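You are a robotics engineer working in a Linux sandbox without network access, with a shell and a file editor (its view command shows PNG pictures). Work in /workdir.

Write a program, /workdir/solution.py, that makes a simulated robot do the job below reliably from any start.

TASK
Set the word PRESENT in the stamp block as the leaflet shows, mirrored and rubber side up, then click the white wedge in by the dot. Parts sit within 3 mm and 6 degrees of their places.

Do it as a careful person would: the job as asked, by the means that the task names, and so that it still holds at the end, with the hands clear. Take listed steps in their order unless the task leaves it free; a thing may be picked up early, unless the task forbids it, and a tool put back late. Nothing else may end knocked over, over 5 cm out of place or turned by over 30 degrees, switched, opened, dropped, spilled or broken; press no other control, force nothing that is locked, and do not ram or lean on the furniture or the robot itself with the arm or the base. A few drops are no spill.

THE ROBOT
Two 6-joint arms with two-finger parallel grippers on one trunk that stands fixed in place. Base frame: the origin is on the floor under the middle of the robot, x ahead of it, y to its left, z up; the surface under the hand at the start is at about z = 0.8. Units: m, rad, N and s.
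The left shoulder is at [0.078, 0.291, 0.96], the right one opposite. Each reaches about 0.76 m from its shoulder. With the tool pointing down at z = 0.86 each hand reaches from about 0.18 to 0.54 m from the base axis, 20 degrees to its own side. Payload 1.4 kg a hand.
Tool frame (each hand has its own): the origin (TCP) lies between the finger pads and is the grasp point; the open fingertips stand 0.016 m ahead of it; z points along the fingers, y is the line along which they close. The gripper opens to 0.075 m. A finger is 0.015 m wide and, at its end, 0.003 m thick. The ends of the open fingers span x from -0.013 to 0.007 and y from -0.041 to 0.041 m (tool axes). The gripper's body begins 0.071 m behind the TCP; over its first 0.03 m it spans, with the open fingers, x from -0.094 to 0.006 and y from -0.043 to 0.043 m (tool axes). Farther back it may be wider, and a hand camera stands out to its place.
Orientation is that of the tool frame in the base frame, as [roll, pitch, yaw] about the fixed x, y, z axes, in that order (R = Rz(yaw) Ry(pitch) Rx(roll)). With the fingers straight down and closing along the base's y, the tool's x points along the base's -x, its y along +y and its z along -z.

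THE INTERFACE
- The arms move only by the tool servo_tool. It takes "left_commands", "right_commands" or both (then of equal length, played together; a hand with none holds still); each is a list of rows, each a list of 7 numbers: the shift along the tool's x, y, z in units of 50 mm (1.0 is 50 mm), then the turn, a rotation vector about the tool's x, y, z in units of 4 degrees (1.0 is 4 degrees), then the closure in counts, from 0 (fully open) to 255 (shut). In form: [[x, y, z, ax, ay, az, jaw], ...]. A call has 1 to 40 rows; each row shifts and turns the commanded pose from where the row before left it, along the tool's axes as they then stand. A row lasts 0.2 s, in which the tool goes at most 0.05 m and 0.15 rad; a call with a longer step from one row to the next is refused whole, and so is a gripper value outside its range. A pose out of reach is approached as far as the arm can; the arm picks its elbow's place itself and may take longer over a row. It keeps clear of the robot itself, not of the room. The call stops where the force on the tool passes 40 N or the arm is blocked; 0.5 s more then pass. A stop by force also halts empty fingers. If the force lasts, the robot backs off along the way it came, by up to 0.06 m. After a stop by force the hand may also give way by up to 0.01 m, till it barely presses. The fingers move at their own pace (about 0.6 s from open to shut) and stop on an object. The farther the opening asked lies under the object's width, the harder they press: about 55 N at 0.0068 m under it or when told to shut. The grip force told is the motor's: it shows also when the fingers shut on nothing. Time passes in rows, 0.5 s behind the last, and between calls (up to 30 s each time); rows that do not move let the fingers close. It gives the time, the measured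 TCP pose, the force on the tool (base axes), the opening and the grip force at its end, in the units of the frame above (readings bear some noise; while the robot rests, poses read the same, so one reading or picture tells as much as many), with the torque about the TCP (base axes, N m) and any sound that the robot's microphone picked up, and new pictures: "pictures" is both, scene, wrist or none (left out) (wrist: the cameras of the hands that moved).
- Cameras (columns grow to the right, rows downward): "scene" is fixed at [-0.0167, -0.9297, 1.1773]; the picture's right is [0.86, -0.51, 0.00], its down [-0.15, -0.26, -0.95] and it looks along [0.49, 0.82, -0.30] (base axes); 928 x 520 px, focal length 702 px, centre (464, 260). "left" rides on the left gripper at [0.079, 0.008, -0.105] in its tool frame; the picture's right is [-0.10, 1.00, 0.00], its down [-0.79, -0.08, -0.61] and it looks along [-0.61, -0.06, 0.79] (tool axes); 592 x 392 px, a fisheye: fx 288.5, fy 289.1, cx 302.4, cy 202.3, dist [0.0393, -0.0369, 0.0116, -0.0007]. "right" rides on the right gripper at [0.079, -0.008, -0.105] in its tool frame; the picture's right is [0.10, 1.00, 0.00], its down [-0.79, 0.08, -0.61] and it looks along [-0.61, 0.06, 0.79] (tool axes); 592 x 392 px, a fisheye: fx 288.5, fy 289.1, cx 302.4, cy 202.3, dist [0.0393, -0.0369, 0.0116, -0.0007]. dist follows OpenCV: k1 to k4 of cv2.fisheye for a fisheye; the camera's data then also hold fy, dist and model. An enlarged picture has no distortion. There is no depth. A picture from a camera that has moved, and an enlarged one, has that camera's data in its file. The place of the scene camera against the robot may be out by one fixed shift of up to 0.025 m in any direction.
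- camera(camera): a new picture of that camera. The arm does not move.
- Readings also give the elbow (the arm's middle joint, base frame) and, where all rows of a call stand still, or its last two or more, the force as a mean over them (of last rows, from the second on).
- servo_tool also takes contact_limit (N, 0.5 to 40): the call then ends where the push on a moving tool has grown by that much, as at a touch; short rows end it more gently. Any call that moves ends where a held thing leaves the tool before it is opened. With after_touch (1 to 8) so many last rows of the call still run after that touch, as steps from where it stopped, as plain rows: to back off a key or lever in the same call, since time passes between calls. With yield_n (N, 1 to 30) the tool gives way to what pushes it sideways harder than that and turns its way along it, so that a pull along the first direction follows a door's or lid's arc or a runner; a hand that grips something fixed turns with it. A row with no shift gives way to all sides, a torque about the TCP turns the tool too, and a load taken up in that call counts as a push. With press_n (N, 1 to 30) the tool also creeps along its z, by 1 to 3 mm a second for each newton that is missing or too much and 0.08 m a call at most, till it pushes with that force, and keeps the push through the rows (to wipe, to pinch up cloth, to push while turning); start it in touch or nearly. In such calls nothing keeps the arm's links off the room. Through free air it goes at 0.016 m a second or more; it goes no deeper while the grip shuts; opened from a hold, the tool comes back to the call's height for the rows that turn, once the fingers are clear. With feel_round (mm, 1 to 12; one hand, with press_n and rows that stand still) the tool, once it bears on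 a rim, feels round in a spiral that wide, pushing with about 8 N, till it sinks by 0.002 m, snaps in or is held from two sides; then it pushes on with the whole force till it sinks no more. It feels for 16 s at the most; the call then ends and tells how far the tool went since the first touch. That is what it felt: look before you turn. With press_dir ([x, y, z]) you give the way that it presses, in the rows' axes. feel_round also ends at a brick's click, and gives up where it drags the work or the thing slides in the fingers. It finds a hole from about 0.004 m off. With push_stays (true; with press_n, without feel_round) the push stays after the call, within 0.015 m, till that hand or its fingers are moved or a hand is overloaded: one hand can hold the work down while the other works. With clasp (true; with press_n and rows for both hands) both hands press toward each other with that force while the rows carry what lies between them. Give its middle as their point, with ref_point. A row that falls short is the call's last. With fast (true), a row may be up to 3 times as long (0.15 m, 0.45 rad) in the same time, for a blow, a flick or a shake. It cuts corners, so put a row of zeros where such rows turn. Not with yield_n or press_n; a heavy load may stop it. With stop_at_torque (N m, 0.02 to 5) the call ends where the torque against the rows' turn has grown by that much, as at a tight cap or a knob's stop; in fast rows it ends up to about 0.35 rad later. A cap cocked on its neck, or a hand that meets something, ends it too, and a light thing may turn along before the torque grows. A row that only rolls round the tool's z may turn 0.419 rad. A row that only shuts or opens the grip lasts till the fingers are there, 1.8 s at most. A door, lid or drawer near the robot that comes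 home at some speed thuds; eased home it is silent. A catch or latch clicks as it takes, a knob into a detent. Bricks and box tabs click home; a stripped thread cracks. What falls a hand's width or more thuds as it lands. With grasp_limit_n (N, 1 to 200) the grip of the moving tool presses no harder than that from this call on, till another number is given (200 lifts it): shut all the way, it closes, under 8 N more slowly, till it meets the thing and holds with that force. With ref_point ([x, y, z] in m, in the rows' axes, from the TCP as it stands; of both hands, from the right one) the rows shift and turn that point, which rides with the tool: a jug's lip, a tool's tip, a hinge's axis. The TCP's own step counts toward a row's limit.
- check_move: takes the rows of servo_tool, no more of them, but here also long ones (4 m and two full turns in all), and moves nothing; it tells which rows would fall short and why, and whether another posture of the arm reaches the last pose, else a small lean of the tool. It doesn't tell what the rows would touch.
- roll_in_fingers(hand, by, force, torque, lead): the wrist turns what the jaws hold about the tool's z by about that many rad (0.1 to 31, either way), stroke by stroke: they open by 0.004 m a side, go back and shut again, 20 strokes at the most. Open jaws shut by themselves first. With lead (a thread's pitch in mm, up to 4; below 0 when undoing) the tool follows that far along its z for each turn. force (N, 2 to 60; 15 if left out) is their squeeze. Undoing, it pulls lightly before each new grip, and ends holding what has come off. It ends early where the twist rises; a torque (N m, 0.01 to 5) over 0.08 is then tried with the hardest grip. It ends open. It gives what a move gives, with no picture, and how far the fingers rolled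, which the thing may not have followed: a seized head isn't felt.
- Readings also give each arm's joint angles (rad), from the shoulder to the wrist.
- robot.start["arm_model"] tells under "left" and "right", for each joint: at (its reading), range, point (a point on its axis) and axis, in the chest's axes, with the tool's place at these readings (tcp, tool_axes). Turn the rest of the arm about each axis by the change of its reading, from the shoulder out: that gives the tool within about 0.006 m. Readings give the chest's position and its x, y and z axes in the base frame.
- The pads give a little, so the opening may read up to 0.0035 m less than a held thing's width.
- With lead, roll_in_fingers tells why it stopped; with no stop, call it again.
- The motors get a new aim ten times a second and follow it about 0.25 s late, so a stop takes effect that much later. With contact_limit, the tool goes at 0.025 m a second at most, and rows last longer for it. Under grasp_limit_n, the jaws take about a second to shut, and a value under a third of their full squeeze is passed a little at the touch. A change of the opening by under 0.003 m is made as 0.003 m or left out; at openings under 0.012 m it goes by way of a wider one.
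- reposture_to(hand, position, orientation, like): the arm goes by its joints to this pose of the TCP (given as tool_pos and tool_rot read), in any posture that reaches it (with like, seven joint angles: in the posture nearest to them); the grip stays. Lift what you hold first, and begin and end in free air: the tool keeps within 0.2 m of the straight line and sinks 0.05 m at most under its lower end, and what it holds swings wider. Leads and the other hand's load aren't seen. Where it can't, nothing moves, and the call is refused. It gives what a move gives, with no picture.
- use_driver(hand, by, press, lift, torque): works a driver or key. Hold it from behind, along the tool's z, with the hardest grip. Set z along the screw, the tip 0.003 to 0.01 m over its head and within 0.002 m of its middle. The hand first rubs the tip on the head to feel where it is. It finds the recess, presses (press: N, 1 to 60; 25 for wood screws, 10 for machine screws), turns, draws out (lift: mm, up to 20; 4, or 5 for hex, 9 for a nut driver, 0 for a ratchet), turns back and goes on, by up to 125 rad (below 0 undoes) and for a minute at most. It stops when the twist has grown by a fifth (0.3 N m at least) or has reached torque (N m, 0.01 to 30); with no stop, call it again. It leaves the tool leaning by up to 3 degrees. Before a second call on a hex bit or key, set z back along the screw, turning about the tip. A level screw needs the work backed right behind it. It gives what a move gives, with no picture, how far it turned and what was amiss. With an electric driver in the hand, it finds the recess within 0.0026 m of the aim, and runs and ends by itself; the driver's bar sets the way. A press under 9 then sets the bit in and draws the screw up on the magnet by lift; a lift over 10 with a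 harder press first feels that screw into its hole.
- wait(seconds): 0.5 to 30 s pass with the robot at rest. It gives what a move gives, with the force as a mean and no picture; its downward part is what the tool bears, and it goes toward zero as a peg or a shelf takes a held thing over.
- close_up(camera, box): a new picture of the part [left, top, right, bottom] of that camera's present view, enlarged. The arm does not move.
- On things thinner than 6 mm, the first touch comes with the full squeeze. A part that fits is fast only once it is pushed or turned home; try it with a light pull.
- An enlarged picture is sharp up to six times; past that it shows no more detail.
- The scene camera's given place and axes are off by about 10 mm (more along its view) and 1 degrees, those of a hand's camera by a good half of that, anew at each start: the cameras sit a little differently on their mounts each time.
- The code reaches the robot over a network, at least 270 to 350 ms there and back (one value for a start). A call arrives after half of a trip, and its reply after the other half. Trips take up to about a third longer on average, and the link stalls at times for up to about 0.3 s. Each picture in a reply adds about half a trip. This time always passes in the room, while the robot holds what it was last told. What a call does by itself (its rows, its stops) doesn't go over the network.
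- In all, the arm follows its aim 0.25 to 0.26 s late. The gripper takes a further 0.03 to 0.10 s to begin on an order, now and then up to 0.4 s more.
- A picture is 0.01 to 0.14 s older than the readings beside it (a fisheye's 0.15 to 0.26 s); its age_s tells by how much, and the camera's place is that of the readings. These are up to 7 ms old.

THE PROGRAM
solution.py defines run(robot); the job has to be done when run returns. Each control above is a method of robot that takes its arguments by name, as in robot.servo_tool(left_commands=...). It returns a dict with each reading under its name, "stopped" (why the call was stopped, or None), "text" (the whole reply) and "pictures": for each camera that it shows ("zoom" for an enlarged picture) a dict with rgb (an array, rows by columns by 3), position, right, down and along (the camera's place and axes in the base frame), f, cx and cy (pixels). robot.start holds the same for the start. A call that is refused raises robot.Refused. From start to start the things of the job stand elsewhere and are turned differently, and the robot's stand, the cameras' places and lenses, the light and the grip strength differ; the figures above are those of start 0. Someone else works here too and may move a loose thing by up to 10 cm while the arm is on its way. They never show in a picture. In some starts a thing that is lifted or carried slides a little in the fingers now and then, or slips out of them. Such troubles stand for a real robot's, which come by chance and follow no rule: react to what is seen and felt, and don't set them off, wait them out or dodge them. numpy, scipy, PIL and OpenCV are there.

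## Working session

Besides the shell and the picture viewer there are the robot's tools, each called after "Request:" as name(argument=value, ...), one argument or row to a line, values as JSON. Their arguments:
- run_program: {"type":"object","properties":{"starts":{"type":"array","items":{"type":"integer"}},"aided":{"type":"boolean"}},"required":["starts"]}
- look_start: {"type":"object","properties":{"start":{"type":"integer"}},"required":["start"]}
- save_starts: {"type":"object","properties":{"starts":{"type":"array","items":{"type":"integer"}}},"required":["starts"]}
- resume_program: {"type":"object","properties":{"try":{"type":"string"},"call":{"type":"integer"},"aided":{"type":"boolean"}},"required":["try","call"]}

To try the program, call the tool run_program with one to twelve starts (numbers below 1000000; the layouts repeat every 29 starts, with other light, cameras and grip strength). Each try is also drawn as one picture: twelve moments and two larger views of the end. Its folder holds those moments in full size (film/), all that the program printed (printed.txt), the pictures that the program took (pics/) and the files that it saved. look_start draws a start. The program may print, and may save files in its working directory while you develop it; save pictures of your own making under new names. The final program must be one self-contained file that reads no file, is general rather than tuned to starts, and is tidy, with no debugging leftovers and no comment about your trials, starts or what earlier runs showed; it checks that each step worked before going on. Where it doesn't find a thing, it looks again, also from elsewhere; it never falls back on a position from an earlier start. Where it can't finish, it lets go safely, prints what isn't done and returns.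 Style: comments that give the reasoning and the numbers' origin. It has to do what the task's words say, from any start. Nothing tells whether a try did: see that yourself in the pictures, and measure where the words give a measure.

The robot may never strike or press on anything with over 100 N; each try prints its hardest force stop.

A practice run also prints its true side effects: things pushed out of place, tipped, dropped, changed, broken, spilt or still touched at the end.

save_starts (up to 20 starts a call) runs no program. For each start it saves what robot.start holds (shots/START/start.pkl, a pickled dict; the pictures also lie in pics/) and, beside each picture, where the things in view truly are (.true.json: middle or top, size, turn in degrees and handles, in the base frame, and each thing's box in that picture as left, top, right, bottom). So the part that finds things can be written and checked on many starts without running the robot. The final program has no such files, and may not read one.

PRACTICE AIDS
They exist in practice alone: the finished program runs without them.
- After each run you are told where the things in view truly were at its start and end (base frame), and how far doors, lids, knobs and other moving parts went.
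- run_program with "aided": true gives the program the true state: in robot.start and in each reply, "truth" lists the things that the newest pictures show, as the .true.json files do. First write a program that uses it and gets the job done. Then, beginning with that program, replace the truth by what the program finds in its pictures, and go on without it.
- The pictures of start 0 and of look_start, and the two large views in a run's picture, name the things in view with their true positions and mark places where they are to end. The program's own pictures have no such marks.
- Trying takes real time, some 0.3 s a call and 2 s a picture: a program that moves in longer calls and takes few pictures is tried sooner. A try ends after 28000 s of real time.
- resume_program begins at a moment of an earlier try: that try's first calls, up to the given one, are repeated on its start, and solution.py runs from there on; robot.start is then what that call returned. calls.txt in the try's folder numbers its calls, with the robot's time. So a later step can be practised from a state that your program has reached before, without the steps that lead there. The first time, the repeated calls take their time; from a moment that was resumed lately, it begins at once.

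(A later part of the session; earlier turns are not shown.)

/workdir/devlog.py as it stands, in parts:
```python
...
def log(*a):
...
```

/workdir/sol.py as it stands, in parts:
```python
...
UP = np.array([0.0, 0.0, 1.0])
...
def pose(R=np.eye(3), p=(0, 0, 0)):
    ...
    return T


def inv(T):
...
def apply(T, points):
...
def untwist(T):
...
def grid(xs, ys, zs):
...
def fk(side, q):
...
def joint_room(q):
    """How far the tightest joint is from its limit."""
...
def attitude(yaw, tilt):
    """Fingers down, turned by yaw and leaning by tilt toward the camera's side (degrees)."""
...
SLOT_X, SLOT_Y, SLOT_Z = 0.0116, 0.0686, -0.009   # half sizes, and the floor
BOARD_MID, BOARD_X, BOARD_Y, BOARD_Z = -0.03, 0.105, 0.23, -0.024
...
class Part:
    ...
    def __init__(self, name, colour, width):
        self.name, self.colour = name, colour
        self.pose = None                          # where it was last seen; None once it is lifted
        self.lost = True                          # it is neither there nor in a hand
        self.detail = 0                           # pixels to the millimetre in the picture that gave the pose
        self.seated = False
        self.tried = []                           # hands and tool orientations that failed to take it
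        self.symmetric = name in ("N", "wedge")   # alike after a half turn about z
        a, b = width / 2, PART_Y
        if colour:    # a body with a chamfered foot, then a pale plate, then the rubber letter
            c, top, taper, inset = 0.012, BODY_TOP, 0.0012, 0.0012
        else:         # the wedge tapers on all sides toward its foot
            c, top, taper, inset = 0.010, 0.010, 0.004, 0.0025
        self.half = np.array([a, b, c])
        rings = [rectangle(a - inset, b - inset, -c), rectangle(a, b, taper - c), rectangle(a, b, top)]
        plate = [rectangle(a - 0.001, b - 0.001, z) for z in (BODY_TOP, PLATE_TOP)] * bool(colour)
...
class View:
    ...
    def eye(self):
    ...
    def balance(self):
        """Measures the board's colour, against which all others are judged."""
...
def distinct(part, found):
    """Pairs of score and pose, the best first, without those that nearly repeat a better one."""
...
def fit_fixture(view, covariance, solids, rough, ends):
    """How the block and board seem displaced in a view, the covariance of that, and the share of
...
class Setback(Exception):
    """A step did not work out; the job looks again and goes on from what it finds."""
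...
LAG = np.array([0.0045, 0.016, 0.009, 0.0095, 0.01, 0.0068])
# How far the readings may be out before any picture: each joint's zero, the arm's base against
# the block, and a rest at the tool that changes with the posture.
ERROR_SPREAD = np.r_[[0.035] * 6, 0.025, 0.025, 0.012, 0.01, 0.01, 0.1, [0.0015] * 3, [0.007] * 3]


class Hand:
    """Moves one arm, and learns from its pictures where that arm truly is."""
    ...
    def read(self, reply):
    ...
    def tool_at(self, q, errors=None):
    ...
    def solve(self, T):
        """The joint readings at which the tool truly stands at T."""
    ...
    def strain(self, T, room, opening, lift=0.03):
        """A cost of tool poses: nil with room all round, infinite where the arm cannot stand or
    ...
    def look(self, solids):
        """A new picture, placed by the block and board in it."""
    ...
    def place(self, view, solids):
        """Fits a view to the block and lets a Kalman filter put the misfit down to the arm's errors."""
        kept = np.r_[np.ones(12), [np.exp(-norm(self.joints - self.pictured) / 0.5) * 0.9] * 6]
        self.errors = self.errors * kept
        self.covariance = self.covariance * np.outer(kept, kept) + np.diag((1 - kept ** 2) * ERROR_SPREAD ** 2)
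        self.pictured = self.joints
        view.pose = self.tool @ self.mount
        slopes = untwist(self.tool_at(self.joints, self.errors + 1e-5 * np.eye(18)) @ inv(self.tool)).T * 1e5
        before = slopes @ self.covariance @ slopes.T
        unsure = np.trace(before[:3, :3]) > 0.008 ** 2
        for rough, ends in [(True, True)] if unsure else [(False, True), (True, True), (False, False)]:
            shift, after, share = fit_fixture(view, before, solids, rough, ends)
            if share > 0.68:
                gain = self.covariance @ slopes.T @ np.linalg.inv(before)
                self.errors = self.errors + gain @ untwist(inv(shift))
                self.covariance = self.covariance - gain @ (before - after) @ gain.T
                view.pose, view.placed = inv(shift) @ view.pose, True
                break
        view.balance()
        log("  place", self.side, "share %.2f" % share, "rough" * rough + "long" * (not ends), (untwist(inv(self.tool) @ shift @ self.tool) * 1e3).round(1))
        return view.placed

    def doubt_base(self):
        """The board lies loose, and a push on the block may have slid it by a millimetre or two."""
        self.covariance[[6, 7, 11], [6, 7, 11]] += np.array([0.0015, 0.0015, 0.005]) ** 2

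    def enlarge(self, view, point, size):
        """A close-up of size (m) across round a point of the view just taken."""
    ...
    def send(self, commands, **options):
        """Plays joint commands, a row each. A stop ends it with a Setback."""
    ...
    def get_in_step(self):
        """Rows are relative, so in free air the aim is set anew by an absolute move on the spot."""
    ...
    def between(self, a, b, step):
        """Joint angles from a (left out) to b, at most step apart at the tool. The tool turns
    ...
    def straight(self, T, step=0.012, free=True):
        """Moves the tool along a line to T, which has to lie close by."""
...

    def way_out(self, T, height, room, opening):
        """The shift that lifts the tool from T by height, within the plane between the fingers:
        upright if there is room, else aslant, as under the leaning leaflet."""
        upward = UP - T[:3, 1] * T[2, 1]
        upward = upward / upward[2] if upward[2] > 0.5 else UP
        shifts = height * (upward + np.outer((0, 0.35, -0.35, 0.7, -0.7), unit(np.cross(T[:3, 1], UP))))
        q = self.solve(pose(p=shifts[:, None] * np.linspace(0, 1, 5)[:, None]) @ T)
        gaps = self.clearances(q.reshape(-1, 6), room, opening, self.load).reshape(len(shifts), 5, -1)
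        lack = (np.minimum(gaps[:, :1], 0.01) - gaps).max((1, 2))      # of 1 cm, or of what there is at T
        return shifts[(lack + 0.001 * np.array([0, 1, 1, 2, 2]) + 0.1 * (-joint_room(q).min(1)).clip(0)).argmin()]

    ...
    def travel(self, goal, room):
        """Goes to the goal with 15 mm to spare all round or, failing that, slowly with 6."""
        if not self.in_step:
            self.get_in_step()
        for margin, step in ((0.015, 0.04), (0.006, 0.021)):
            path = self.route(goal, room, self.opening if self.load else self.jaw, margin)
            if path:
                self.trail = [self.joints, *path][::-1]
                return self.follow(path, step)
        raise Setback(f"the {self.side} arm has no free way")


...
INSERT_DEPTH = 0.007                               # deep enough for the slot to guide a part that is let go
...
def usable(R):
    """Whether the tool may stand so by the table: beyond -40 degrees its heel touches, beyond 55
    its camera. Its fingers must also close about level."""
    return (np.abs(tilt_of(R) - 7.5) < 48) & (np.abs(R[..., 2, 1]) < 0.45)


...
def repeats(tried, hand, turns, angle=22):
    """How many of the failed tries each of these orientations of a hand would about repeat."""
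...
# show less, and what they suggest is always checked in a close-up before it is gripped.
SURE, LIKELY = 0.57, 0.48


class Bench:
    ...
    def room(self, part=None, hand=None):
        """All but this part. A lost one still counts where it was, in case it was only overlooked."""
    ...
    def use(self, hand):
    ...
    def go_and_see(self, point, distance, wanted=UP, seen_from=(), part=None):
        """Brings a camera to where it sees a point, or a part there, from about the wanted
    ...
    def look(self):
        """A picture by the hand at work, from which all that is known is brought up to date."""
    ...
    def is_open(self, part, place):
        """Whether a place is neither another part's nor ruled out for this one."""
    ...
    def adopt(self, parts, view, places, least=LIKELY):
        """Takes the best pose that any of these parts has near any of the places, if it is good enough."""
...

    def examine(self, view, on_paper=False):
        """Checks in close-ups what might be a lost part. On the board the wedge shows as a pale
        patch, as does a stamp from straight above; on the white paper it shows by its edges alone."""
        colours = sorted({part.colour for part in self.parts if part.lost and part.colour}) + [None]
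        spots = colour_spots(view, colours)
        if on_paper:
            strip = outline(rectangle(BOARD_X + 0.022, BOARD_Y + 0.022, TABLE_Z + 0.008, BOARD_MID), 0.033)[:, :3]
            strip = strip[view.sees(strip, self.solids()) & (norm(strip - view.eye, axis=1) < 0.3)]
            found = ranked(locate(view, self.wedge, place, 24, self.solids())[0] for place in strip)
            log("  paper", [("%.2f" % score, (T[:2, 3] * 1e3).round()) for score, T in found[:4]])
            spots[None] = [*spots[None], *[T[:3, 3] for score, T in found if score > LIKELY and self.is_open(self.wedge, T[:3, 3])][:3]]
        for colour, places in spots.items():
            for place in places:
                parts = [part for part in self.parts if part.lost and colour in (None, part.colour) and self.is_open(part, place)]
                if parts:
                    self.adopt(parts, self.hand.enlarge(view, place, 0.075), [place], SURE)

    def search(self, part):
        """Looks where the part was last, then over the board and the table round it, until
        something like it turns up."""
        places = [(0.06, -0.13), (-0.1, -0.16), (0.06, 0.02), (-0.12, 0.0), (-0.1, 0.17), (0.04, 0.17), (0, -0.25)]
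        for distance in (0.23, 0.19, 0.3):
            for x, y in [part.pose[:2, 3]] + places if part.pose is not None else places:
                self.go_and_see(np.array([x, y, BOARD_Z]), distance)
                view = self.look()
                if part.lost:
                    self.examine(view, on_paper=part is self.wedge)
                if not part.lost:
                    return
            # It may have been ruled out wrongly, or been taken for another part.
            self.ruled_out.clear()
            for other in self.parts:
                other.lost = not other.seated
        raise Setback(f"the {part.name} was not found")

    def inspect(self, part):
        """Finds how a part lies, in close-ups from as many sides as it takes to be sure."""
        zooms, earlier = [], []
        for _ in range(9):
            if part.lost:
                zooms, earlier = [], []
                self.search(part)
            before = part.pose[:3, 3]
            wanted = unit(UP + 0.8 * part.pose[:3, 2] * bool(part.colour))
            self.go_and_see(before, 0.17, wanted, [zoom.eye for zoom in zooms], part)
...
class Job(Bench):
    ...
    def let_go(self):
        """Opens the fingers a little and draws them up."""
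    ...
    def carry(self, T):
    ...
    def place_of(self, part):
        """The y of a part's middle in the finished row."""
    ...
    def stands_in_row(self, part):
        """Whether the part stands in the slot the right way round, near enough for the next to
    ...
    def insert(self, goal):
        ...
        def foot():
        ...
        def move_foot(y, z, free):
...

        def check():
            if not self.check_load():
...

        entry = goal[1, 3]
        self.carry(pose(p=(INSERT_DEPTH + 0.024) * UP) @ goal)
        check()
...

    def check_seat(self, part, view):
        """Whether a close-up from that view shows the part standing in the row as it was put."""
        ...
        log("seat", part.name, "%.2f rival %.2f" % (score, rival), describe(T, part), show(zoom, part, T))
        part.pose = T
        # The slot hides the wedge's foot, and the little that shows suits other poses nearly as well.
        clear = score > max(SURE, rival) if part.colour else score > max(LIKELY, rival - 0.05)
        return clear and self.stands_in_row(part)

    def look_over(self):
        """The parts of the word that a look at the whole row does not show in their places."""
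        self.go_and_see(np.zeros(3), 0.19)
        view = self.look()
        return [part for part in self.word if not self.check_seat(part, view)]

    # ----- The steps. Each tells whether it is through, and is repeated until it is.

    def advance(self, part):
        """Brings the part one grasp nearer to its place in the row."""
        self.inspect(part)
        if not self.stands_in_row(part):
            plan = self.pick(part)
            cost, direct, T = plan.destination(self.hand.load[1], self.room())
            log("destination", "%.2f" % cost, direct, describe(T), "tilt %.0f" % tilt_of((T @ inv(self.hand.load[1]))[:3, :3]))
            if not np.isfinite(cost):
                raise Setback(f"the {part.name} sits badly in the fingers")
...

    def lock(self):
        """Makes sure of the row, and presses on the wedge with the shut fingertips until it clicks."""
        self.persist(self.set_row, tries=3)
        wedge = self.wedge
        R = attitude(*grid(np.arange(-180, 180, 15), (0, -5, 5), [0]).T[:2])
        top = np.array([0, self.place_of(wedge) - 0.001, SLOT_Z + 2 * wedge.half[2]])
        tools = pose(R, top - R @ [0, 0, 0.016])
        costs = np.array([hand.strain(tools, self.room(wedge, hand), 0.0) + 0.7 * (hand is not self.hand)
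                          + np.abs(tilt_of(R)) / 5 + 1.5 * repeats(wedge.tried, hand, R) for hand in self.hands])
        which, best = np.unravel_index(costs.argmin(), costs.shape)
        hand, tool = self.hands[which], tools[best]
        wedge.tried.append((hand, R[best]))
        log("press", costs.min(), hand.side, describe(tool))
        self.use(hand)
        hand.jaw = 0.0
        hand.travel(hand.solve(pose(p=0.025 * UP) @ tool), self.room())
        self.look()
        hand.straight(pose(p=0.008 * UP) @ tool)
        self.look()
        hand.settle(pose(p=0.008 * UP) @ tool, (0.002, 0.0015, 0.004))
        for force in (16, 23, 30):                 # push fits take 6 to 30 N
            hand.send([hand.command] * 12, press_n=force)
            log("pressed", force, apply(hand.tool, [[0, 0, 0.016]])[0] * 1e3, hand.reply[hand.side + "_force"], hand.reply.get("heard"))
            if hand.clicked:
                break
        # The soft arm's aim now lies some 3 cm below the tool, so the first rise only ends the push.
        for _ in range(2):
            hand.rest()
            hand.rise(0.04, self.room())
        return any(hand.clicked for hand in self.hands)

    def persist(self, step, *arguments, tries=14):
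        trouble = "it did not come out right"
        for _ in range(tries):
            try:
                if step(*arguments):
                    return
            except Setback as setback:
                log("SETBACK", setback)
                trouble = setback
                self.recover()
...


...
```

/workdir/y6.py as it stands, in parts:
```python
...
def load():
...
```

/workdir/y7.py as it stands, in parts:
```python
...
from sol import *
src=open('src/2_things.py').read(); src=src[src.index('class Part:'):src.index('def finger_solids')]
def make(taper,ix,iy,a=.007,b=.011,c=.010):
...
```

```bash
cd /workdir && for s in 15 19; do grep -v -E "place|leaflet|adopt" runs/013_start$s/log.txt | tail -38; done; cat > a5.py <<'E'
import pickle,numpy as np,sol,devlog
from sol import *
def jac(side,q):
    T=fk(side,q+1e-6*np.eye(6)); T0=fk(side,q)
    return np.c_[(T[:,:3,3]-T0[:3,3]),Rotation.from_matrix(T[:,:3,:3]@T0[:3,:3].T).as_rotvec()].T/1e-6
for s in (15,19):
    o=pickle.load(open('runs/013_start%d/press.pkl'%s,'rb'))
    e=np.array([c-q for _,c,q,F,M in o]); t=np.array([-jac(sd,q).T@np.r_[F,M] for sd,c,q,F,M in o])
    for j in range(6):
        k=np.polyfit(e[:,j],t[:,j],1); print(s,j,k.round(2),(t[:,j]-np.polyval(k,e[:,j])).std().round(3),np.ptp(e[:,j]).round(3))
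E
python3 a5.py
```

```text
[5 9]   follow [ 3.  7.  4. -2.  1. -1.] [ 0.  1.  0. -0.  0.  0.] True True
[7 11]   follow [ 1.  8.  3.  3. -3. -3.] [-1.  1. -1.  0. -0. -1.] True True
[9 15]   follow [-6.  2.  1.  1.  8. -3.] [ 0. -0. -0. -0.  0.  0.] True True
[12 26]   follow [ 0. -2.  7. -6. -2.  2.] [ 1. -1. -1. -0. -1.  1.] True True
[14 28]   follow [-0.  0. -1. -0.  3.  1.] [ 1. -0. -2.  1. -1.  0.] True True
[16 30]   follow [-0. -1. -9. 11.  3. -2.] [ 1. -0. -1.  1. -1.  0.] False True
(0, 0, 0) [-0.2, -0.6, 4.0] [0.03, 0.09, -0.01] [ 0.5 78.   0.6] [  6.  17.  16. -20.   4.   1.] True
(0, 0, -5) [1.6, -0.9, 9.3] [0.03, 0.13, -0.02] [ 0.4 78.3 -0.2] [  5.  40.  33. -16.   6.   1.] True
(0, 0, -10) [1.7, -0.2, 14.2] [0.07, 0.13, 0.0] [ 0.1 78.  -1.1] [  6.  61.  51. -14.   7.   3.] True
(0, 0, -15) [-0.5, -0.6, 19.4] [0.11, 0.17, 0.0] [-0.2 78.2 -2.4] [ 6. 88. 60. -2.  9.  3.] True
(3, 0, -15) [-3.9, -0.4, 16.2] [0.02, 0.1, 0.0] [ 0.2 78.7 -2.2] [ 11.  84.  47. -19.  24.   6.] True
(-3, 0, -15) [1.6, -0.5, 20.7] [0.11, 0.13, 0.01] [-0.9 76.7 -2.6] [ 4. 92. 71. 18. -6. -2.] True
(0, 3, -15) [-2.9, -2.2, 18.1] [-0.05, 0.13, -0.03] [ 0.3 79.8 -2.7] [19. 92. 58. 11. 57. 15.] True
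(0, -3, -15) [-1.1, 1.8, 18.8] [0.16, 0.08, -0.01] [-0.7 74.7 -2.3] [ -7.  90.  49.   1. -28. -12.] True
(0, 0, -20) [0.2, 0.0, 23.4] [0.04, 0.2, 0.0] [-0.5 78.1 -3.7] [  4. 114.  69.  10.  16.   3.] True
(0, 0, -25) [-0.4, 0.1, 27.4] [0.08, 0.19, -0.04] [-2.5 78.8 -6.2] [  4. 136.  80.  16.  17.   4.] True
(0, 0, -15) [-4.3, 0.6, 17.6] [0.02, 0.03, 0.04] [ 0.2 78.2 -2.3] [ 3. 90. 56.  4. 16.  1.] True
(0, 0, -5) [0.1, -0.2, 9.9] [0.02, 0.1, -0.01] [ 1.  78.4 -0.5] [ 2. 45. 23. -3. 12.  1.] True
(0, 0, 0) [-1.4, 0.8, 5.2] [0.03, 0.0, -0.03] [ 0.8 77.7  0.5] [  3.  21.   9. -10.  10.   1.] True
[30 55]   follow [-3. -2.  6. -1.  4.  1.] [ 1. -0. -1.  1. -1.  0.] True True
[31 57]   follow [-0.  2. -5.  4. -1.  2.] [ 1. -0. -2.  1. -2.  0.] True True
[33 60]   follow [ 1. -3.  4. -2. -3.  2.] [ 1. -1. -2.  0. -2. -0.] True True
[35 62]   follow [-1. -4. -5. 11.  4. -4.] [ 1. -0. -2.  1. -1. -0.] False True
(0, 0, 0) [1.1, -0.2, 4.2] [-0.04, 0.04, 0.03] [-0.5 78.5  1. ] [ -2.  20.  12. -20.   5.  -1.] True
(0, 0, -5) [3.1, -0.5, 10.0] [-0.01, 0.12, -0.04] [-0.6 78.3  0.1] [ -3.  45.  23. -17.   3.  -2.] True
(0, 0, -10) [0.2, -0.1, 13.6] [0.02, 0.09, -0.01] [-1.  78.4 -1.2] [ -2.  67.  36. -18.  -6.  -0.] True
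(0, 0, -15) [2.0, -0.4, 18.5] [0.07, 0.13, 0.01] [-1.3 77.9 -2. ] [ -0.  92.  48. -17. -11.  -1.] True
(3, 0, -15) [-3.7, 0.2, 14.5] [-0.03, 0.08, 0.04] [-0.7 79.5 -1.9] [  2.  86.  39. -38.   6.   8.] True
(-3, 0, -15) [1.3, 0.2, 18.1] [0.08, 0.03, 0.04] [-1.8 77.3 -2.1] [ -5.  92.  65.  -5. -28. -11.] True
(0, 3, -15) [-1.0, -1.3, 17.2] [-0.02, 0.08, 0.05] [-0.3 81.7 -2. ] [  9.  91.  55. -14.  31.   8.] True
(0, -3, -15) [-0.2, 2.1, 17.3] [0.12, 0.07, 0.01] [-1.8 76.9 -2. ] [-13.  88.  47. -28. -62. -10.] True
(0, 0, -20) [0.1, 0.6, 21.7] [0.06, 0.07, -0.03] [-1.5 79.2 -3.1] [ -2. 113.  63. -21. -19.  -1.] True
(0, 0, -25) [0.1, 1.2, 24.9] [0.08, 0.13, 0.01] [-3.6 79.5 -4.8] [ -1. 135.  74. -24. -23.  -0.] True
(0, 0, -15) [-1.2, 0.0, 17.1] [0.05, 0.05, -0.01] [-1.8 78.8 -2. ] [  0.  91.  48. -20. -15.  -0.] True
(0, 0, -5) [-2.0, 1.1, 8.9] [0.04, 0.01, -0.02] [-1.2 79.1  0. ] [ -0.  44.  22. -20.  -7.   1.] True
(0, 0, 0) [-1.1, 0.4, 4.4] [0.04, 0.04, -0.02] [-0.7 79.4  0.8] [ -1.  22.   7. -17.  -3.   0.] True
[49 87]   follow [ 3. -0.  1.  0.  1.  3.] [ 1. -0. -2.  1. -1. -0.] True True
real 130 s, cpu 8 s, 371 MB
[5 12]   follow [-0. -0.  3. -3.  2. -1.] [-1.  0.  0. -1.  0. -0.] True True
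[7 13]   follow [ 3.  5.  4. -0. -2.  2.] [ 0.  0.  1. -1. -0.  0.] True True
[9 17]   follow [-1.  4.  6. -2.  1. -3.] [-0.  0. -0. -0. -0. -0.] True True
[12 28]   follow [ 2.  2. -2.  1.  0.  1.] [-0. -0. -1.  0. -0.  0.] True True
[14 30]   follow [ 2.  1. -6.  7. -2.  5.] [-1. -1. -1.  0. -0.  0.] True True
[16 32]   follow [-2. -3. -6.  4.  2.  0.] [-1. -1.  0. -1.  0. -1.] False True
(0, 0, 0) [-0.4, 0.2, 4.4] [0.02, 0.12, -0.04] [ 1.  77.1  0.8] [ -3.  18.  15. -14.   8.  -8.] True
(0, 0, -5) [-2.7, 1.8, 8.9] [0.05, 0.1, -0.04] [ 0.1 76.2 -0.5] [-1. 44. 32. -9.  6. -6.] True
(0, 0, -10) [0.0, 0.1, 13.7] [0.07, 0.15, -0.02] [ 0.  76.  -1.9] [-2. 70. 46.  1.  4. -7.] True
(0, 0, -15) [-1.4, 1.6, 17.2] [0.04, 0.17, -0.02] [-0.2 76.2 -3.2] [-2. 96. 62.  8.  1. -6.] True
(3, 0, -15) [-2.7, 0.3, 16.3] [0.03, 0.26, -0.04] [ 0.6 77.9 -2.8] [ 5. 95. 50. -8. 24. -3.] True
(-3, 0, -15) [-0.4, 0.9, 19.0] [0.06, 0.08, -0.02] [-1.7 73.8 -3.3] [ -8. 104.  65.  31. -23.  -8.] True
(0, 3, -15) [-1.2, -1.1, 19.1] [0.03, 0.27, -0.01] [ 0.6 78.6 -3.1] [ 10. 105.  58.  26.  42.   7.] True
(0, -3, -15) [-0.7, 1.3, 18.1] [0.15, 0.16, -0.02] [-1.1 73.2 -2.6] [-13.  98.  51.   4. -42. -18.] True
(0, 0, -20) [-1.1, -0.8, 24.1] [0.08, 0.24, 0.03] [-1.3 76.  -4.6] [ -2. 126.  70.  20.  -2.  -6.] True
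(0, 0, -25) [-1.2, 0.1, 26.7] [0.05, 0.26, -0.04] [-2.8 76.6 -8. ] [ -1. 147.  87.  23.  -5.  -5.] True
(0, 0, -15) [-0.9, 0.6, 17.7] [0.04, 0.17, -0.01] [ 0.3 76.2 -3. ] [-4. 98. 59. 12.  2. -5.] True
(0, 0, -5) [-2.9, 2.0, 6.5] [-0.02, 0.01, -0.01] [ 0.8 76.1 -0.7] [-2. 48. 23.  3.  5. -5.] True
(0, 0, 0) [0.4, 1.2, 3.6] [-0.04, 0.03, -0.01] [ 1.7 76.6  0.8] [-3. 20. 11. -8.  7. -4.] True
[30 57]   follow [ 3. -1.  5. -3. -5.  5.] [-1. -1.  0. -1.  0. -1.] True True
[31 60]   follow [-0.  1.  1. -2. -2. -3.] [-1. -1. -1. -0.  1. -1.] True True
[33 62]   follow [-0. -0.  8. -6.  2.  1.] [-1. -1. -1. -0.  1. -1.] True True
[35 64]   follow [-1. -5. -4. 11.  1.  0.] [-1. -1. -2.  1.  1. -1.] False True
(0, 0, 0) [1.4, 0.6, 3.8] [0.01, 0.11, 0.01] [-0.8 78.3  1.6] [ -5.  21.  11. -20. -10.  -2.] True
(0, 0, -5) [-1.6, 1.5, 7.3] [0.05, 0.05, 0.03] [-1.2 77.6  0.4] [ -3.  45.  29. -21. -17.  -2.] True
(0, 0, -10) [3.1, -1.8, 13.5] [0.08, 0.14, 0.03] [-1.4 77.2 -0.6] [ -3.  71.  43. -20. -23.  -3.] True
(0, 0, -15) [-0.9, 0.7, 16.6] [0.07, 0.05, 0.04] [-1.7 77.5 -1.7] [ -5.  98.  55. -19. -27.  -6.] True
(3, 0, -15) [-3.1, 1.5, 16.2] [0.07, 0.12, 0.03] [-0.3 79.9 -1.8] [  1.  94.  46. -36.  -3.   5.] True
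(-3, 0, -15) [0.2, 2.4, 17.6] [0.07, 0.06, 0.01] [-2.9 76.2 -2.4] [-11. 104.  58.   1. -54. -16.] True
(0, 3, -15) [-4.1, 1.5, 17.3] [-0.01, 0.14, 0.08] [-1.  80.9 -2.4] [  5. 102.  55.  -7.  14.   3.] True
(0, -3, -15) [-1.1, 3.7, 14.9] [0.12, 0.03, 0.0] [-2.6 76.2 -1.9] [-17.  96.  47. -28. -71. -15.] True
(0, 0, -20) [2.9, -2.2, 21.7] [0.14, 0.16, 0.02] [-3.8 78.1 -4.4] [ -4. 123.  64. -20. -33.  -7.] True
(0, 0, -25) [2.7, -2.1, 26.7] [0.15, 0.14, 0.01] [-4.6 77.4 -5.6] [ -2. 150.  76. -18. -39.  -9.] True
(0, 0, -15) [1.2, 0.0, 18.3] [0.06, 0.11, 0.03] [-2.7 77.4 -1.9] [ -4.  96.  58. -25. -26.  -5.] True
(0, 0, -5) [1.9, -1.2, 10.3] [0.03, 0.16, 0.05] [-2.  77.9  0.4] [ -4.  47.  25. -21. -13.  -3.] True
(0, 0, 0) [1.2, -0.7, 4.6] [0.03, 0.1, 0.02] [-1.3 78.4  1.4] [ -5.  17.  17. -26.  -8.  -2.] True
[49 88]   follow [  2.   2. -12.   7.  -1.  -2.] [-1. -1. -2.  1.  1. -1.] True True
real 128 s, cpu 8 s, 371 MB
15 0 [62.14 -0.07] 0.185 0.031
15 1 [73.11  0.43] 0.514 0.119
15 2 [73.46  0.24] 0.581 0.072
15 3 [20.87  0.16] 0.39 0.055
15 4 [10.13 -0.04] 0.088 0.119
15 5 [7.99 0.01] 0.041 0.027
19 0 [69.9   0.14] 0.238 0.026
19 1 [76.77  0.13] 0.585 0.133
19 2 [84.92 -0.44] 0.71 0.075
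19 3 [11.15  0.  ] 0.479 0.067
19 4 [ 7.53 -0.06] 0.08 0.113
19 5 [7.97 0.01] 0.036 0.026
```

```bash
cd /workdir && cat > a6.py <<'E'
import glob,re,pickle,numpy as np
for d in sorted(glob.glob('runs/012_*')):
    Z={};f=open(d+'/rec.pkl','rb');n=-1
    while True:
        try: name,kw,r=pickle.load(f)
        except Exception: break
        n+=1
        if name=='servo_tool' and 'refused' not in r:
            s='left' if 'left_commands' in kw else 'right'; Z[n]=(np.array(r[s+'_tool_pos']),r[s+'_force'])
    out=[];cur=None
    for l in open(d+'/log.txt'):
        m=re.match(r'\[(\d+) \d+\] (down|slid|seat) (.*)',l)
        if not m: continue
        n=int(m[1])
        if m[2]=='down':
            k=max(k for k in Z if k<=n); z0=float(re.findall(r'-?\d+\.\d*',m[3])[2]); p0=Z[k][0]; cur='%.0f'%z0; last=n
        elif m[2]=='slid':
            cur+='>%.0f(%s)'%(z0+(Z[n][0]-p0)[2]*1e3,m[3].split()[2]); last=n
        elif cur: 
            out.append(m[3].split()[0]+':'+cur+' d%.0f'%((Z[last+1][0]-Z[last][0])[1]*1e3)); cur=None
    print(d[9:],' | '.join(out))
E
python3 a6.py
```

```text
Traceback (most recent call last):
  File "/workdir/a6.py", line 20, in <module>
    out.append(m[3].split()[0]+':'+cur+' d%.0f'%((Z[last+1][0]-Z[last][0])[1]*1e3)); cur=None
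                                                               ~^^^^^^
KeyError: 431
```

```bash
cd /workdir && sed -i 's/(Z\[last+1\]\[0\]-Z\[last\]\[0\])/(Z.get(last+1,Z[max(k for k in Z if k<=last)])[0]-Z[max(k for k in Z if k<=last)][0])/' a6.py && python3 a6.py
```

```text
start10 T:-7>-8(2.2)>-8(4.7) d-1 | N:-7>-6(3.4) d1 | E:-7>-7(3.4) d1 | S:-5>-5(2.9)>-5(5.3) d5 | E:-9>-7(3.4) d1 | R:-6>-8(3.7) d3 | P:-4>-8(2.1)>-7(4.7) d-2 | wedge:-4 d-0
start13 T:-6>-8(2.6)>-8(5.0) d2 | N:-8>-7(0.9)>-8(3.8) d1 | E:-8>-9(3.6) d0 | S:-7>-8(2.7)>-8(3.6) d0 | E:-9>-7(2.4)>-8(4.9) d1 | R:-6>-8(2.2)>-8(4.2) d3 | P:-7>-7(1.3)>-7(4.0) d1 | wedge:-7 d-0
start15 T:-7>-8(3.3) d1 | N:-9>-8(2.4)>-7(4.4) d-2 | E:-6>-7(2.0)>-6(5.3) d-2 | S:-9>-8(5.1) d0 | E:-9>-9(3.0) d1 | R:-6>-8(2.7)>-7(3.9) d-1 | P:-6>-9(4.1) d1 | wedge:-7 d0
start16 T:-6>-7(3.5) d0 | N:-6>-5(2.0)>-5(4.5) d2 | E:-5>-6(2.4)>-7(4.4) d2 | S:-5>-7(1.4)>-7(3.8) d2 | E:-9>-8(3.3) d1 | R:-6>-7(1.7)>-8(4.5) d3 | P:-9>-8(2.3)>-8(4.4) d4 | wedge:-5 d-0
start19 T:-6>-7(3.6) d0 | N:-5>-7(3.0) d1 | E:-6>-7(4.4) d2 | S:-7>-6(1.6)>-6(4.3) d0 | E:-7>-8(4.0) d2 | R:-7>-7(2.2)>-7(4.6) d1 | P:-7>-8(2.3)>-8(5.2) d2 | wedge:-7 d0
start22 T:-9>-9(3.4) d1 | N:-8>-8(2.6)>-8(4.3) d2 | E:-6>-8(4.3) d-1 | S:-7>-7(2.5)>-7(4.8) d-1 | E:-8>-7(4.1) d-0 | R:-6>-8(3.5) d-1 | P:-9>-7(3.4) d-0 | wedge:-6 d-0
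start23 T:-8>-8(3.7) d-1 | N:-4>-7(3.1) d-1 | E:-6>-7(2.3)>-7(4.9) d-1 | S:-9>-8(3.6) d3 | E:-6>-8(1.5)>-9(4.1) d-1 | R:-5>-6(2.2)>-7(4.8) d-2 | P:-7>-9(5.8) d-0 | wedge:-5 d0 | S:-8>-9(3.2) d-1
start24 T:-5>-9(2.1)>-8(4.6) d2 | N:-9>-1(2.2)>-1(4.4) d4
start26 T:-5>-8(2.4)>-6(4.8) d4 | N:-7>-8(5.8) d0 | E:-8>-8(4.3) d-1 | S:-5>-8(3.5) d-0 | E:-9>-8(3.9) d-1 | R:-8>-6(2.6)>-6(4.7) d-2 | P:-5>-7(3.1) d-1
start27 T:-6>-6(1.7)>-6(4.2) d3 | N:-8>-7(1.1)>-7(4.0) d1 | E:-6>-8(3.5) d1 | S:-7>-8(2.3)>-8(4.7) d3 | E:-8>-8(3.5) d1 | R:-8>-7(1.5)>-7(3.6) d0 | P:-6>-8(2.4)>-8(4.8) d3 | wedge:-7 d0
start28 T:-6>-9(0.5)>-8(3.2) d2 | N:-8>-8(3.0) d0 | E:-6>-8(2.0)>-8(3.7) d2 | S:-6>-9(4.2) d1 | E:-4>-9(2.6)>-8(4.5) d2 | R:-8>-7(2.7)>-7(4.9) d2 | P:-6>-6(5.1) d0 | wedge:-7 d-0
start6 T:-9>-5(3.2) d3 | N:-5>-6(1.4)>-7(4.0) d3 | E:-6>-7(1.4)>-7(3.8) d3 | S:-8>-8(1.4)>-8(4.0) d5 | E:-8>-8(1.4)>-7(3.4) d3 | R:-5>-7(2.4)>-7(4.9) d4 | P:-8>-7(1.1)>-7(3.7) d3 | wedge:-5 d1
```

```bash
cd /workdir
python3 - <<'E'
import re
def sub(f,a,b,n=1):
    s=open(f).read(); assert s.count(a)==n,(f,a,s.count(a)); open(f,'w').write(s.replace(a,b))
H='src/7_hand.py'; J='src/9_job.py'; P='src/8_plan.py'; T='src/2_things.py'
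sub(H,'''# How far the readings may be out before''','''STIFFNESS = np.array([80, 80, 80, 15, 10, 10])     # N m to the rad, as measured by pressing on the block
# How far the readings may be out before''')
sub(H,'''        slopes = untwist(self.tool_at(self.joints, self.errors + 1e-5 * np.eye(18)) @ inv(self.tool)).T * 1e5
        before = slopes @ self.covariance @ slopes.T
        unsure = np.trace(before[:3, :3]) > 0.008 ** 2
        for rough, ends in [(True, True)] if unsure else [(False, True), (True, True), (False, False)]:
            shift, after, share = fit_fixture(view, before, solids, rough, ends)
            if share > 0.68:
                gain = self.covariance @ slopes.T @ np.linalg.inv(before)
                self.errors = self.errors + gain @ untwist(inv(shift))
                self.covariance = self.covariance - gain @ (before - after) @ gain.T
                view.pose, view.placed = inv(shift) @ view.pose, True
                break
        view.balance()
        log("  place", self.side, "share %.2f" % share, "rough" * rough + "long" * (not ends), (untwist(inv(self.tool) @ shift @ self.tool) * 1e3).round(1))
        return view.placed

    def doubt_base(self):
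        """The board lies loose, and a push on the block may have slid it by a millimetre or two."""
        self.covariance[[6, 7, 11], [6, 7, 11]] += np.array([0.0015, 0.0015, 0.005]) ** 2
''','''        slopes = untwist(self.tool_at(self.joints, self.errors + 1e-5 * np.eye(18)) @ inv(self.tool)).T * 1e5
        unsure = np.trace((slopes @ self.covariance @ slopes.T)[:3, :3]) > 0.008 ** 2
        # If no fit holds close by, the board may have been knocked aside; that takes better proof.
        fits = [(False, True, 0), (True, True, 0), (True, True, 0.015), (False, False, 0)]
        for rough, ends, slid in fits[1:2] if unsure else fits:
            covariance = self.covariance + slid ** 2 * SLIDE
            before = slopes @ covariance @ slopes.T
            shift, after, share = fit_fixture(view, before, solids, rough, ends)
            if share > (0.78 if slid else 0.68):
                gain = covariance @ slopes.T @ np.linalg.inv(before)
                self.errors = self.errors + gain @ untwist(inv(shift))
                self.covariance = covariance - gain @ (before - after) @ gain.T
                view.pose, view.placed = inv(shift) @ view.pose, True
                break
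        view.balance()
        log("  place", self.side, "share %.2f" % share, "rough" * rough + "long" * (not ends) + "SLID" * bool(slid), (untwist(inv(self.tool) @ shift @ self.tool) * 1e3).round(1))
        return view.placed
''')
sub(H,'''[0.0015] * 3, [0.007] * 3]
''','''[0.0015] * 3, [0.007] * 3]
# The board lies loose. Its sliding adds to those errors: a shift, and a turn about a point 0.3 m off.
SLIDE = np.diag(np.r_[[0] * 6, 1, 1, 0, 0, 0, 1 / 0.3, [0] * 6] ** 2)
''')
sub(H,'''    def way_out(self''','''    def push(self, tip, forces):
        """With a point of the tool that already touches, pushes with one force after the other
        and eases off again. Each joint is aimed just as far ahead as its spring needs for that
        force: an aim straight below the tool would also push sideways, by up to a third."""
        slopes = (apply(self.tool_at(self.joints + 1e-5 * np.eye(6)), [tip])[:, 0] - apply(self.tool, [tip])) * 1e5
        commands = [self.command]
        for aim in [*(self.command + forces @ slopes.T / STIFFNESS), self.command]:
            commands += [*self.between(commands[-1], aim, 0.012), aim]
        self.send(commands[1:])

    def way_out(self''')
sub(H,'''        if not self.in_step:
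            self.get_in_step()
        for margin''','''        if joint_room(goal) < -0.05:
            raise Setback("a pose is out of reach")
        if not self.in_step:
            self.get_in_step()
        for margin''')
sub(P,'''(np.abs(R[..., 2, 1]) < 0.45)''','''(np.abs(R[..., 2, 1]) < 0.75)''')
sub(P,'''its camera. Its fingers must also close about level."""''','''its camera. Nor may its fingers close more steeply than on a part that leans."""''')
sub(T,'''        self.symmetric =''','''        self.sought = []                          # from where it has been looked for
        self.symmetric =''')
sub(J,'''            spots[None] = [*spots[None], *[T[:3, 3] for score, T in found if score > LIKELY and self.is_open(self.wedge, T[:3, 3])][:3]]
''','''            hints = [T[:3, 3] for score, T in distinct(self.wedge, found) if score > FAINT]
            spots[None] = [*spots[None], *[place for place in hints if self.is_open(self.wedge, place)][:3]]
''')
sub(J,'''SURE, LIKELY = 0.57, 0.48
''','''SURE, LIKELY, FAINT = 0.57, 0.48, 0.38
# Places from which views cover the board and the table round it.
SEARCH_PLACES = [(0.06, -0.13), (-0.1, -0.16), (0.06, 0.02), (-0.12, 0.0), (-0.1, 0.17), (0.04, 0.17), (0, -0.25),
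                 (0.09, -0.06), (0.08, -0.2)]
''')
sub(J,'''                    self.adopt(parts, self.hand.enlarge(view, place, 0.075), [place], SURE)
''','''                    self.adopt(parts, self.hand.enlarge(view, place, 0.075), [place], least)
''')
sub(J,'''    def examine(self, view, on_paper=False):''','''    def examine(self, view, on_paper=False, least=SURE):''')
s=open(J).read()
a=s.index('    def search(self, part):'); b=s.index('    def inspect(self, part):')
s=s[:a]+'''    def search(self, part):
        """Looks where the part was last, then goes on with its rounds over the board, each from
        other sides than those before, until something like the part turns up."""
        def found_at(x, y, distance, seen_from=(), least=SURE):
            self.go_and_see(np.array([x, y, BOARD_Z]), distance, seen_from=seen_from)
            view = self.look()
            if part.lost:
                self.examine(view, part is self.wedge, least)
            return not part.lost

        if part.pose is not None and found_at(*part.pose[:2, 3], 0.23):
            return
        for _ in range(3 * len(SEARCH_PLACES)):
            rounds, k = divmod(len(part.sought), len(SEARCH_PLACES))
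            if rounds > 1 and k == 0:              # it may have been ruled out wrongly, or taken for another
                self.ruled_out.clear()
                for other in self.parts:
                    other.lost = not other.seated
            try:
                if found_at(*SEARCH_PLACES[k], (0.22, 0.18, 0.28)[rounds % 3], part.sought[k::len(SEARCH_PLACES)],
                            LIKELY if rounds else SURE):
                    return
            finally:
                part.sought.append((self.hand.tool @ self.hand.mount)[:3, 3])
        raise Setback(f"the {part.name} was not found")

'''+s[b:]
a=s.index('        entry = goal[1, 3]\n'); b=s.index('    def check_seat(self')
s=s[:a]+'''        def slide():
            aside[1] = 0
            for push in (0.004, 0.007, 0.01):
                move_foot(self.place_of(part) + push, -INSERT_DEPTH, False)
                lag = self.place_of(part) + push - foot()[1]
                log("slid", push, "lag %.1f z %.1f" % (lag * 1e3, foot()[2] * 1e3), hand.reply[hand.side + "_force"])
                if lag > 0.003 or foot()[2] > -0.0025:             # it has met the row, or ridden up
                    break
            return foot()[2] < -0.004

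        entry = goal[1, 3]
        self.carry(pose(p=(INSERT_DEPTH + 0.024) * UP) @ goal)
        check()
        move_foot(entry, 0.019, True)              # lined up while still above the row's letters
        move_foot(entry, 0.005, bool(part.colour))
        # The slot's play and the foot's chamfer take in about 1.2 mm of error, and the arm scatters
        # by nearly as much. So it tries lightly, and lifts off again if the part stops on the rim.
        for attempt in range(10):
            if attempt % 3 == 0:
                check()
            move_foot(entry, -INSERT_DEPTH, False)
            if foot()[2] < -0.0025:
                check()
            log("down", ((foot() - (0, entry, 0)) * 1e3).round(1), (aside * 1e3).round(1), np.degrees(untwist(hand.tool @ hand.load[1] @ inv(goal))[3:]).round(1), hand.reply[hand.side + "_force"])
            if foot()[2] >= -0.0025:
                aside[:2] = (aside - 0.35 * (foot() - (0, entry, 0)))[:2].clip(-0.0025, 0.0025)
            elif part is self.wedge or slide():
                break
            move_foot(entry, max(foot()[2], 0) + 0.005, bool(part.colour))
        else:
            raise Setback(f"the {part.name} does not go into the slot")
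        y = min(foot()[1], self.place_of(part))
        self.let_go()
        part.pose, part.detail = pose(goal[:3, :3], (0, y, SLOT_Z + part.half[2])), np.inf
        for either in self.hands:                  # a push on the block may slide the board a little
            either.covariance += 0.0015 ** 2 * SLIDE

'''+s[b:]
a=s.index('        part.pose = T\n        # The slot hides'); b=s.index('    # ----- The steps.')
s=s[:a]+'''        # The slot hides the wedge's foot, and the little that shows suits other poses nearly as well.
        clear = score > max(SURE, rival) if part.colour else score > max(LIKELY, rival - 0.05)
        if clear:
            part.pose = T
        return clear and self.stands_in_row(part)

    def look_over(self):
        """The parts of the word that none of up to three looks at the row shows in their places."""
        doubtful, views = self.word, []
        while doubtful and len(views) < 3:
            middle = np.array([0, np.mean([self.place_of(part) for part in doubtful]), 0])
            self.go_and_see(middle, 0.19, seen_from=[view.eye for view in views])
            views.append(self.look())
            if views[-1].placed:
                doubtful = [part for part in doubtful if not self.check_seat(part, views[-1])]
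        if not any(view.placed for view in views):
            raise Setback("the block is no longer where it was")
        return doubtful

'''+s[b:]
a=s.index('    def lock(self):'); b=s.index('    def persist(self')
s=s[:a]+'''    def lock(self):
        """Makes sure of the row, and presses on the wedge with the shut fingertips until it clicks."""
        if self.clicked():
            return True
        self.persist(self.set_row, tries=3)
        # The fingertips lie across the slot, to keep off the taller stamp beside the wedge. Leaning
        # by 15 degrees, they press with their front edge, and that stands right under the wrist.
        wedge, tip = self.wedge, np.array([0.006, 0, 0.016])
        yaws, tilts, _ = grid(np.arange(-30, 31, 10), np.arange(5, 41, 5), [0]).T
        R = attitude(yaws, tilts)
        top = np.array([0, self.place_of(wedge) - 0.001, SLOT_Z + 2 * wedge.half[2]])
        tools = pose(R, top - R @ tip)
        costs = np.array([hand.strain(tools, self.room(wedge, hand), 0.0) + 0.7 * (hand is not self.hand)
                          + np.abs(yaws) / 30 + np.abs(tilts - 15) / 15 + repeats(wedge.tried, hand, R, 12)
                          for hand in self.hands])
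        if not np.isfinite(costs.min()):
            raise Setback("no hand reaches the wedge's top")
        which, best = np.unravel_index(costs.argmin(), costs.shape)
        hand, tool = self.hands[which], tools[best]
        wedge.tried.append((hand, R[best]))
        log("press", costs.min(), hand.side, yaws[best], tilts[best])
        self.use(hand)
        hand.jaw = 0.0
        hand.travel(hand.solve(pose(p=0.028 * UP) @ tool), self.room())
        self.look()
        for _ in range(3):                         # until the tips have come down on its middle
            hand.straight(pose(p=0.012 * UP) @ tool)
            self.look()
            hand.straight(tool, 0.006, free=False)
            miss = apply(hand.tool, [tip])[0] - top
            log("landed", miss * 1e3, hand.reply[hand.side + "_force"])
            if (np.abs(miss[:2]) < (0.003, 0.002)).all():
                break
        # Push fits take up to 30 N, of which the touch gives about 4. Rocking frees a wedge that sticks.
        rocking = 2 * np.array([(0, 0, 0), (1, 0, 0), (0, -1, 0), (-1, 0, 0), (0, 1, 0), (0, 0, 0)])
        for force in (15, 26):
            if not self.clicked():
                hand.push(tip, rocking - force * UP)
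                log("pressed", force, (apply(hand.tool, [tip])[0] - top) * 1e3, hand.reply[hand.side + "_force"], hand.reply.get("heard"))
        hand.straight(pose(p=0.03 * UP) @ tool)
        return self.clicked()

    def clicked(self):
        return any(hand.clicked for hand in self.hands)

'''+s[b:]
open(J,'w').write(s)
E
python3 build.py && python3 lint.py sol.py | tail; python3 tab.py | head -40
```

```text
unused globals {'run'}
unused attrs set()
unknown attrs set()
long lines [(648, 139), (960, 132), (1694, 137)]
== 0 L [0.294, 0.164, 1.0309] R [0.2815, -0.4401, 1.0273] cam [-0.0167 -0.9297  1.1773]
  blue letter stamp      [0.534, -0.205, 0.816] 0.021 43.0 21
  green letter stamp     [0.41, -0.218, 0.811] 0.015 17.0 90
  locking wedge          [0.549, -0.081, 0.816] 0.014 -162.0 90
  orange letter stamp    [0.482, -0.13, 0.821] 0.018 176.0 0
  pink letter stamp      [0.413, 0.04, 0.821] 0.014 -95.0 0
  purple letter stamp    [0.415, 0.23, 0.821] 0.02 -78.0 0
  red letter stamp       [0.408, -0.021, 0.821] 0.016 11.0 0
  red letter stamp       [0.563, 0.217, 0.821] 0.016 88.0 0
  stamp block            [0.505, 0.04, 0.821] 0.175 -90.0 0
  stamp leaflet          [0.479, -0.461, 0.933] 0.42 -98.0 0
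  teal letter stamp      [0.47, 0.175, 0.821] 0.017 -97.0 0
  type board             [0.475, 0.04, 0.808] 0.46 -90.0 0
  yellow letter stamp    [0.422, 0.089, 0.821] 0.019 -71.0 0
   others: [('round brush', [0.44, -0.735]), ('gesso jar lid', [0.638, 0.252]), ('gesso jar', [0.688, 0.172])]
== 1 L [0.2564, 0.0921, 1.0307] R [0.2482, -0.4774, 1.0297] cam [-0.1931  0.8066  1.2646]
  blue letter stamp      [0.578, -0.277, 0.821] 0.021 -116.0 0
  green letter stamp     [0.35, -0.328, 0.812] 0.015 126.0 0
  locking wedge          [0.597, -0.205, 0.81] 0.014 -2.0 180
  orange letter stamp    [0.451, -0.181, 0.821] 0.018 -172.0 0
  pink letter stamp      [0.413, -0.06, 0.821] 0.014 -95.0 0
  purple letter stamp    [0.415, 0.13, 0.821] 0.02 -78.0 0
  red letter stamp       [0.385, -0.104, 0.821] 0.016 -167.0 0
  red letter stamp       [0.507, 0.122, 0.821] 0.016 -78.0 0
  stamp block            [0.505, -0.06, 0.821] 0.175 -90.0 0
  stamp leaflet          [0.484, -0.567, 0.933] 0.42 -92.0 0
  teal letter stamp      [0.455, 0.038, 0.821] 0.017 -82.0 0
  type board             [0.475, -0.06, 0.808] 0.46 -90.0 0
  yellow letter stamp    [0.435, -0.005, 0.821] 0.019 60.0 0
   others: [('gesso jar lid', [0.638, 0.152])]
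== 2 L [0.3014, 0.3002, 1.0305] R [0.282, -0.1788, 1.0307] cam [-0.09   -0.9841  1.203 ]
  blue letter stamp      [0.46, -0.318, 0.811] 0.021 -10.0 90
  green letter stamp     [0.378, -0.303, 0.812] 0.015 -28.0 0
  locking wedge          [0.589, -0.206, 0.813] 0.014 -2.0 104
  orange letter stamp    [0.468, -0.229, 0.821] 0.018 -62.0 0
  pink letter stamp      [0.413, -0.06, 0.821] 0.014 -95.0 0
  purple letter stamp    [0.415, 0.13, 0.821] 0.02 -78.0 0
  red letter stamp       [0.423, -0.094, 0.821] 0.016 -72.0 0
  red letter stamp       [0.488, 0.14, 0.821] 0.016 -19.0 0
  stamp block            [0.505, -0.06, 0.821] 0.175 -90.0 0Traceback (most recent call last):
  File "/workdir/tab.py", line 12, in <module>
    print('  %-22s'%t['name'],t['centre'],t['size'][0],t['yaw'],t['tilt'])
    ~~~~~^^^^^^^^^^^^^^^^^^^^^^^^^^^^^^^^^^^^^^^^^^^^^^^^^^^^^^^^^^^^^^^^^
BrokenPipeError: [Errno 32] Broken pipe
```

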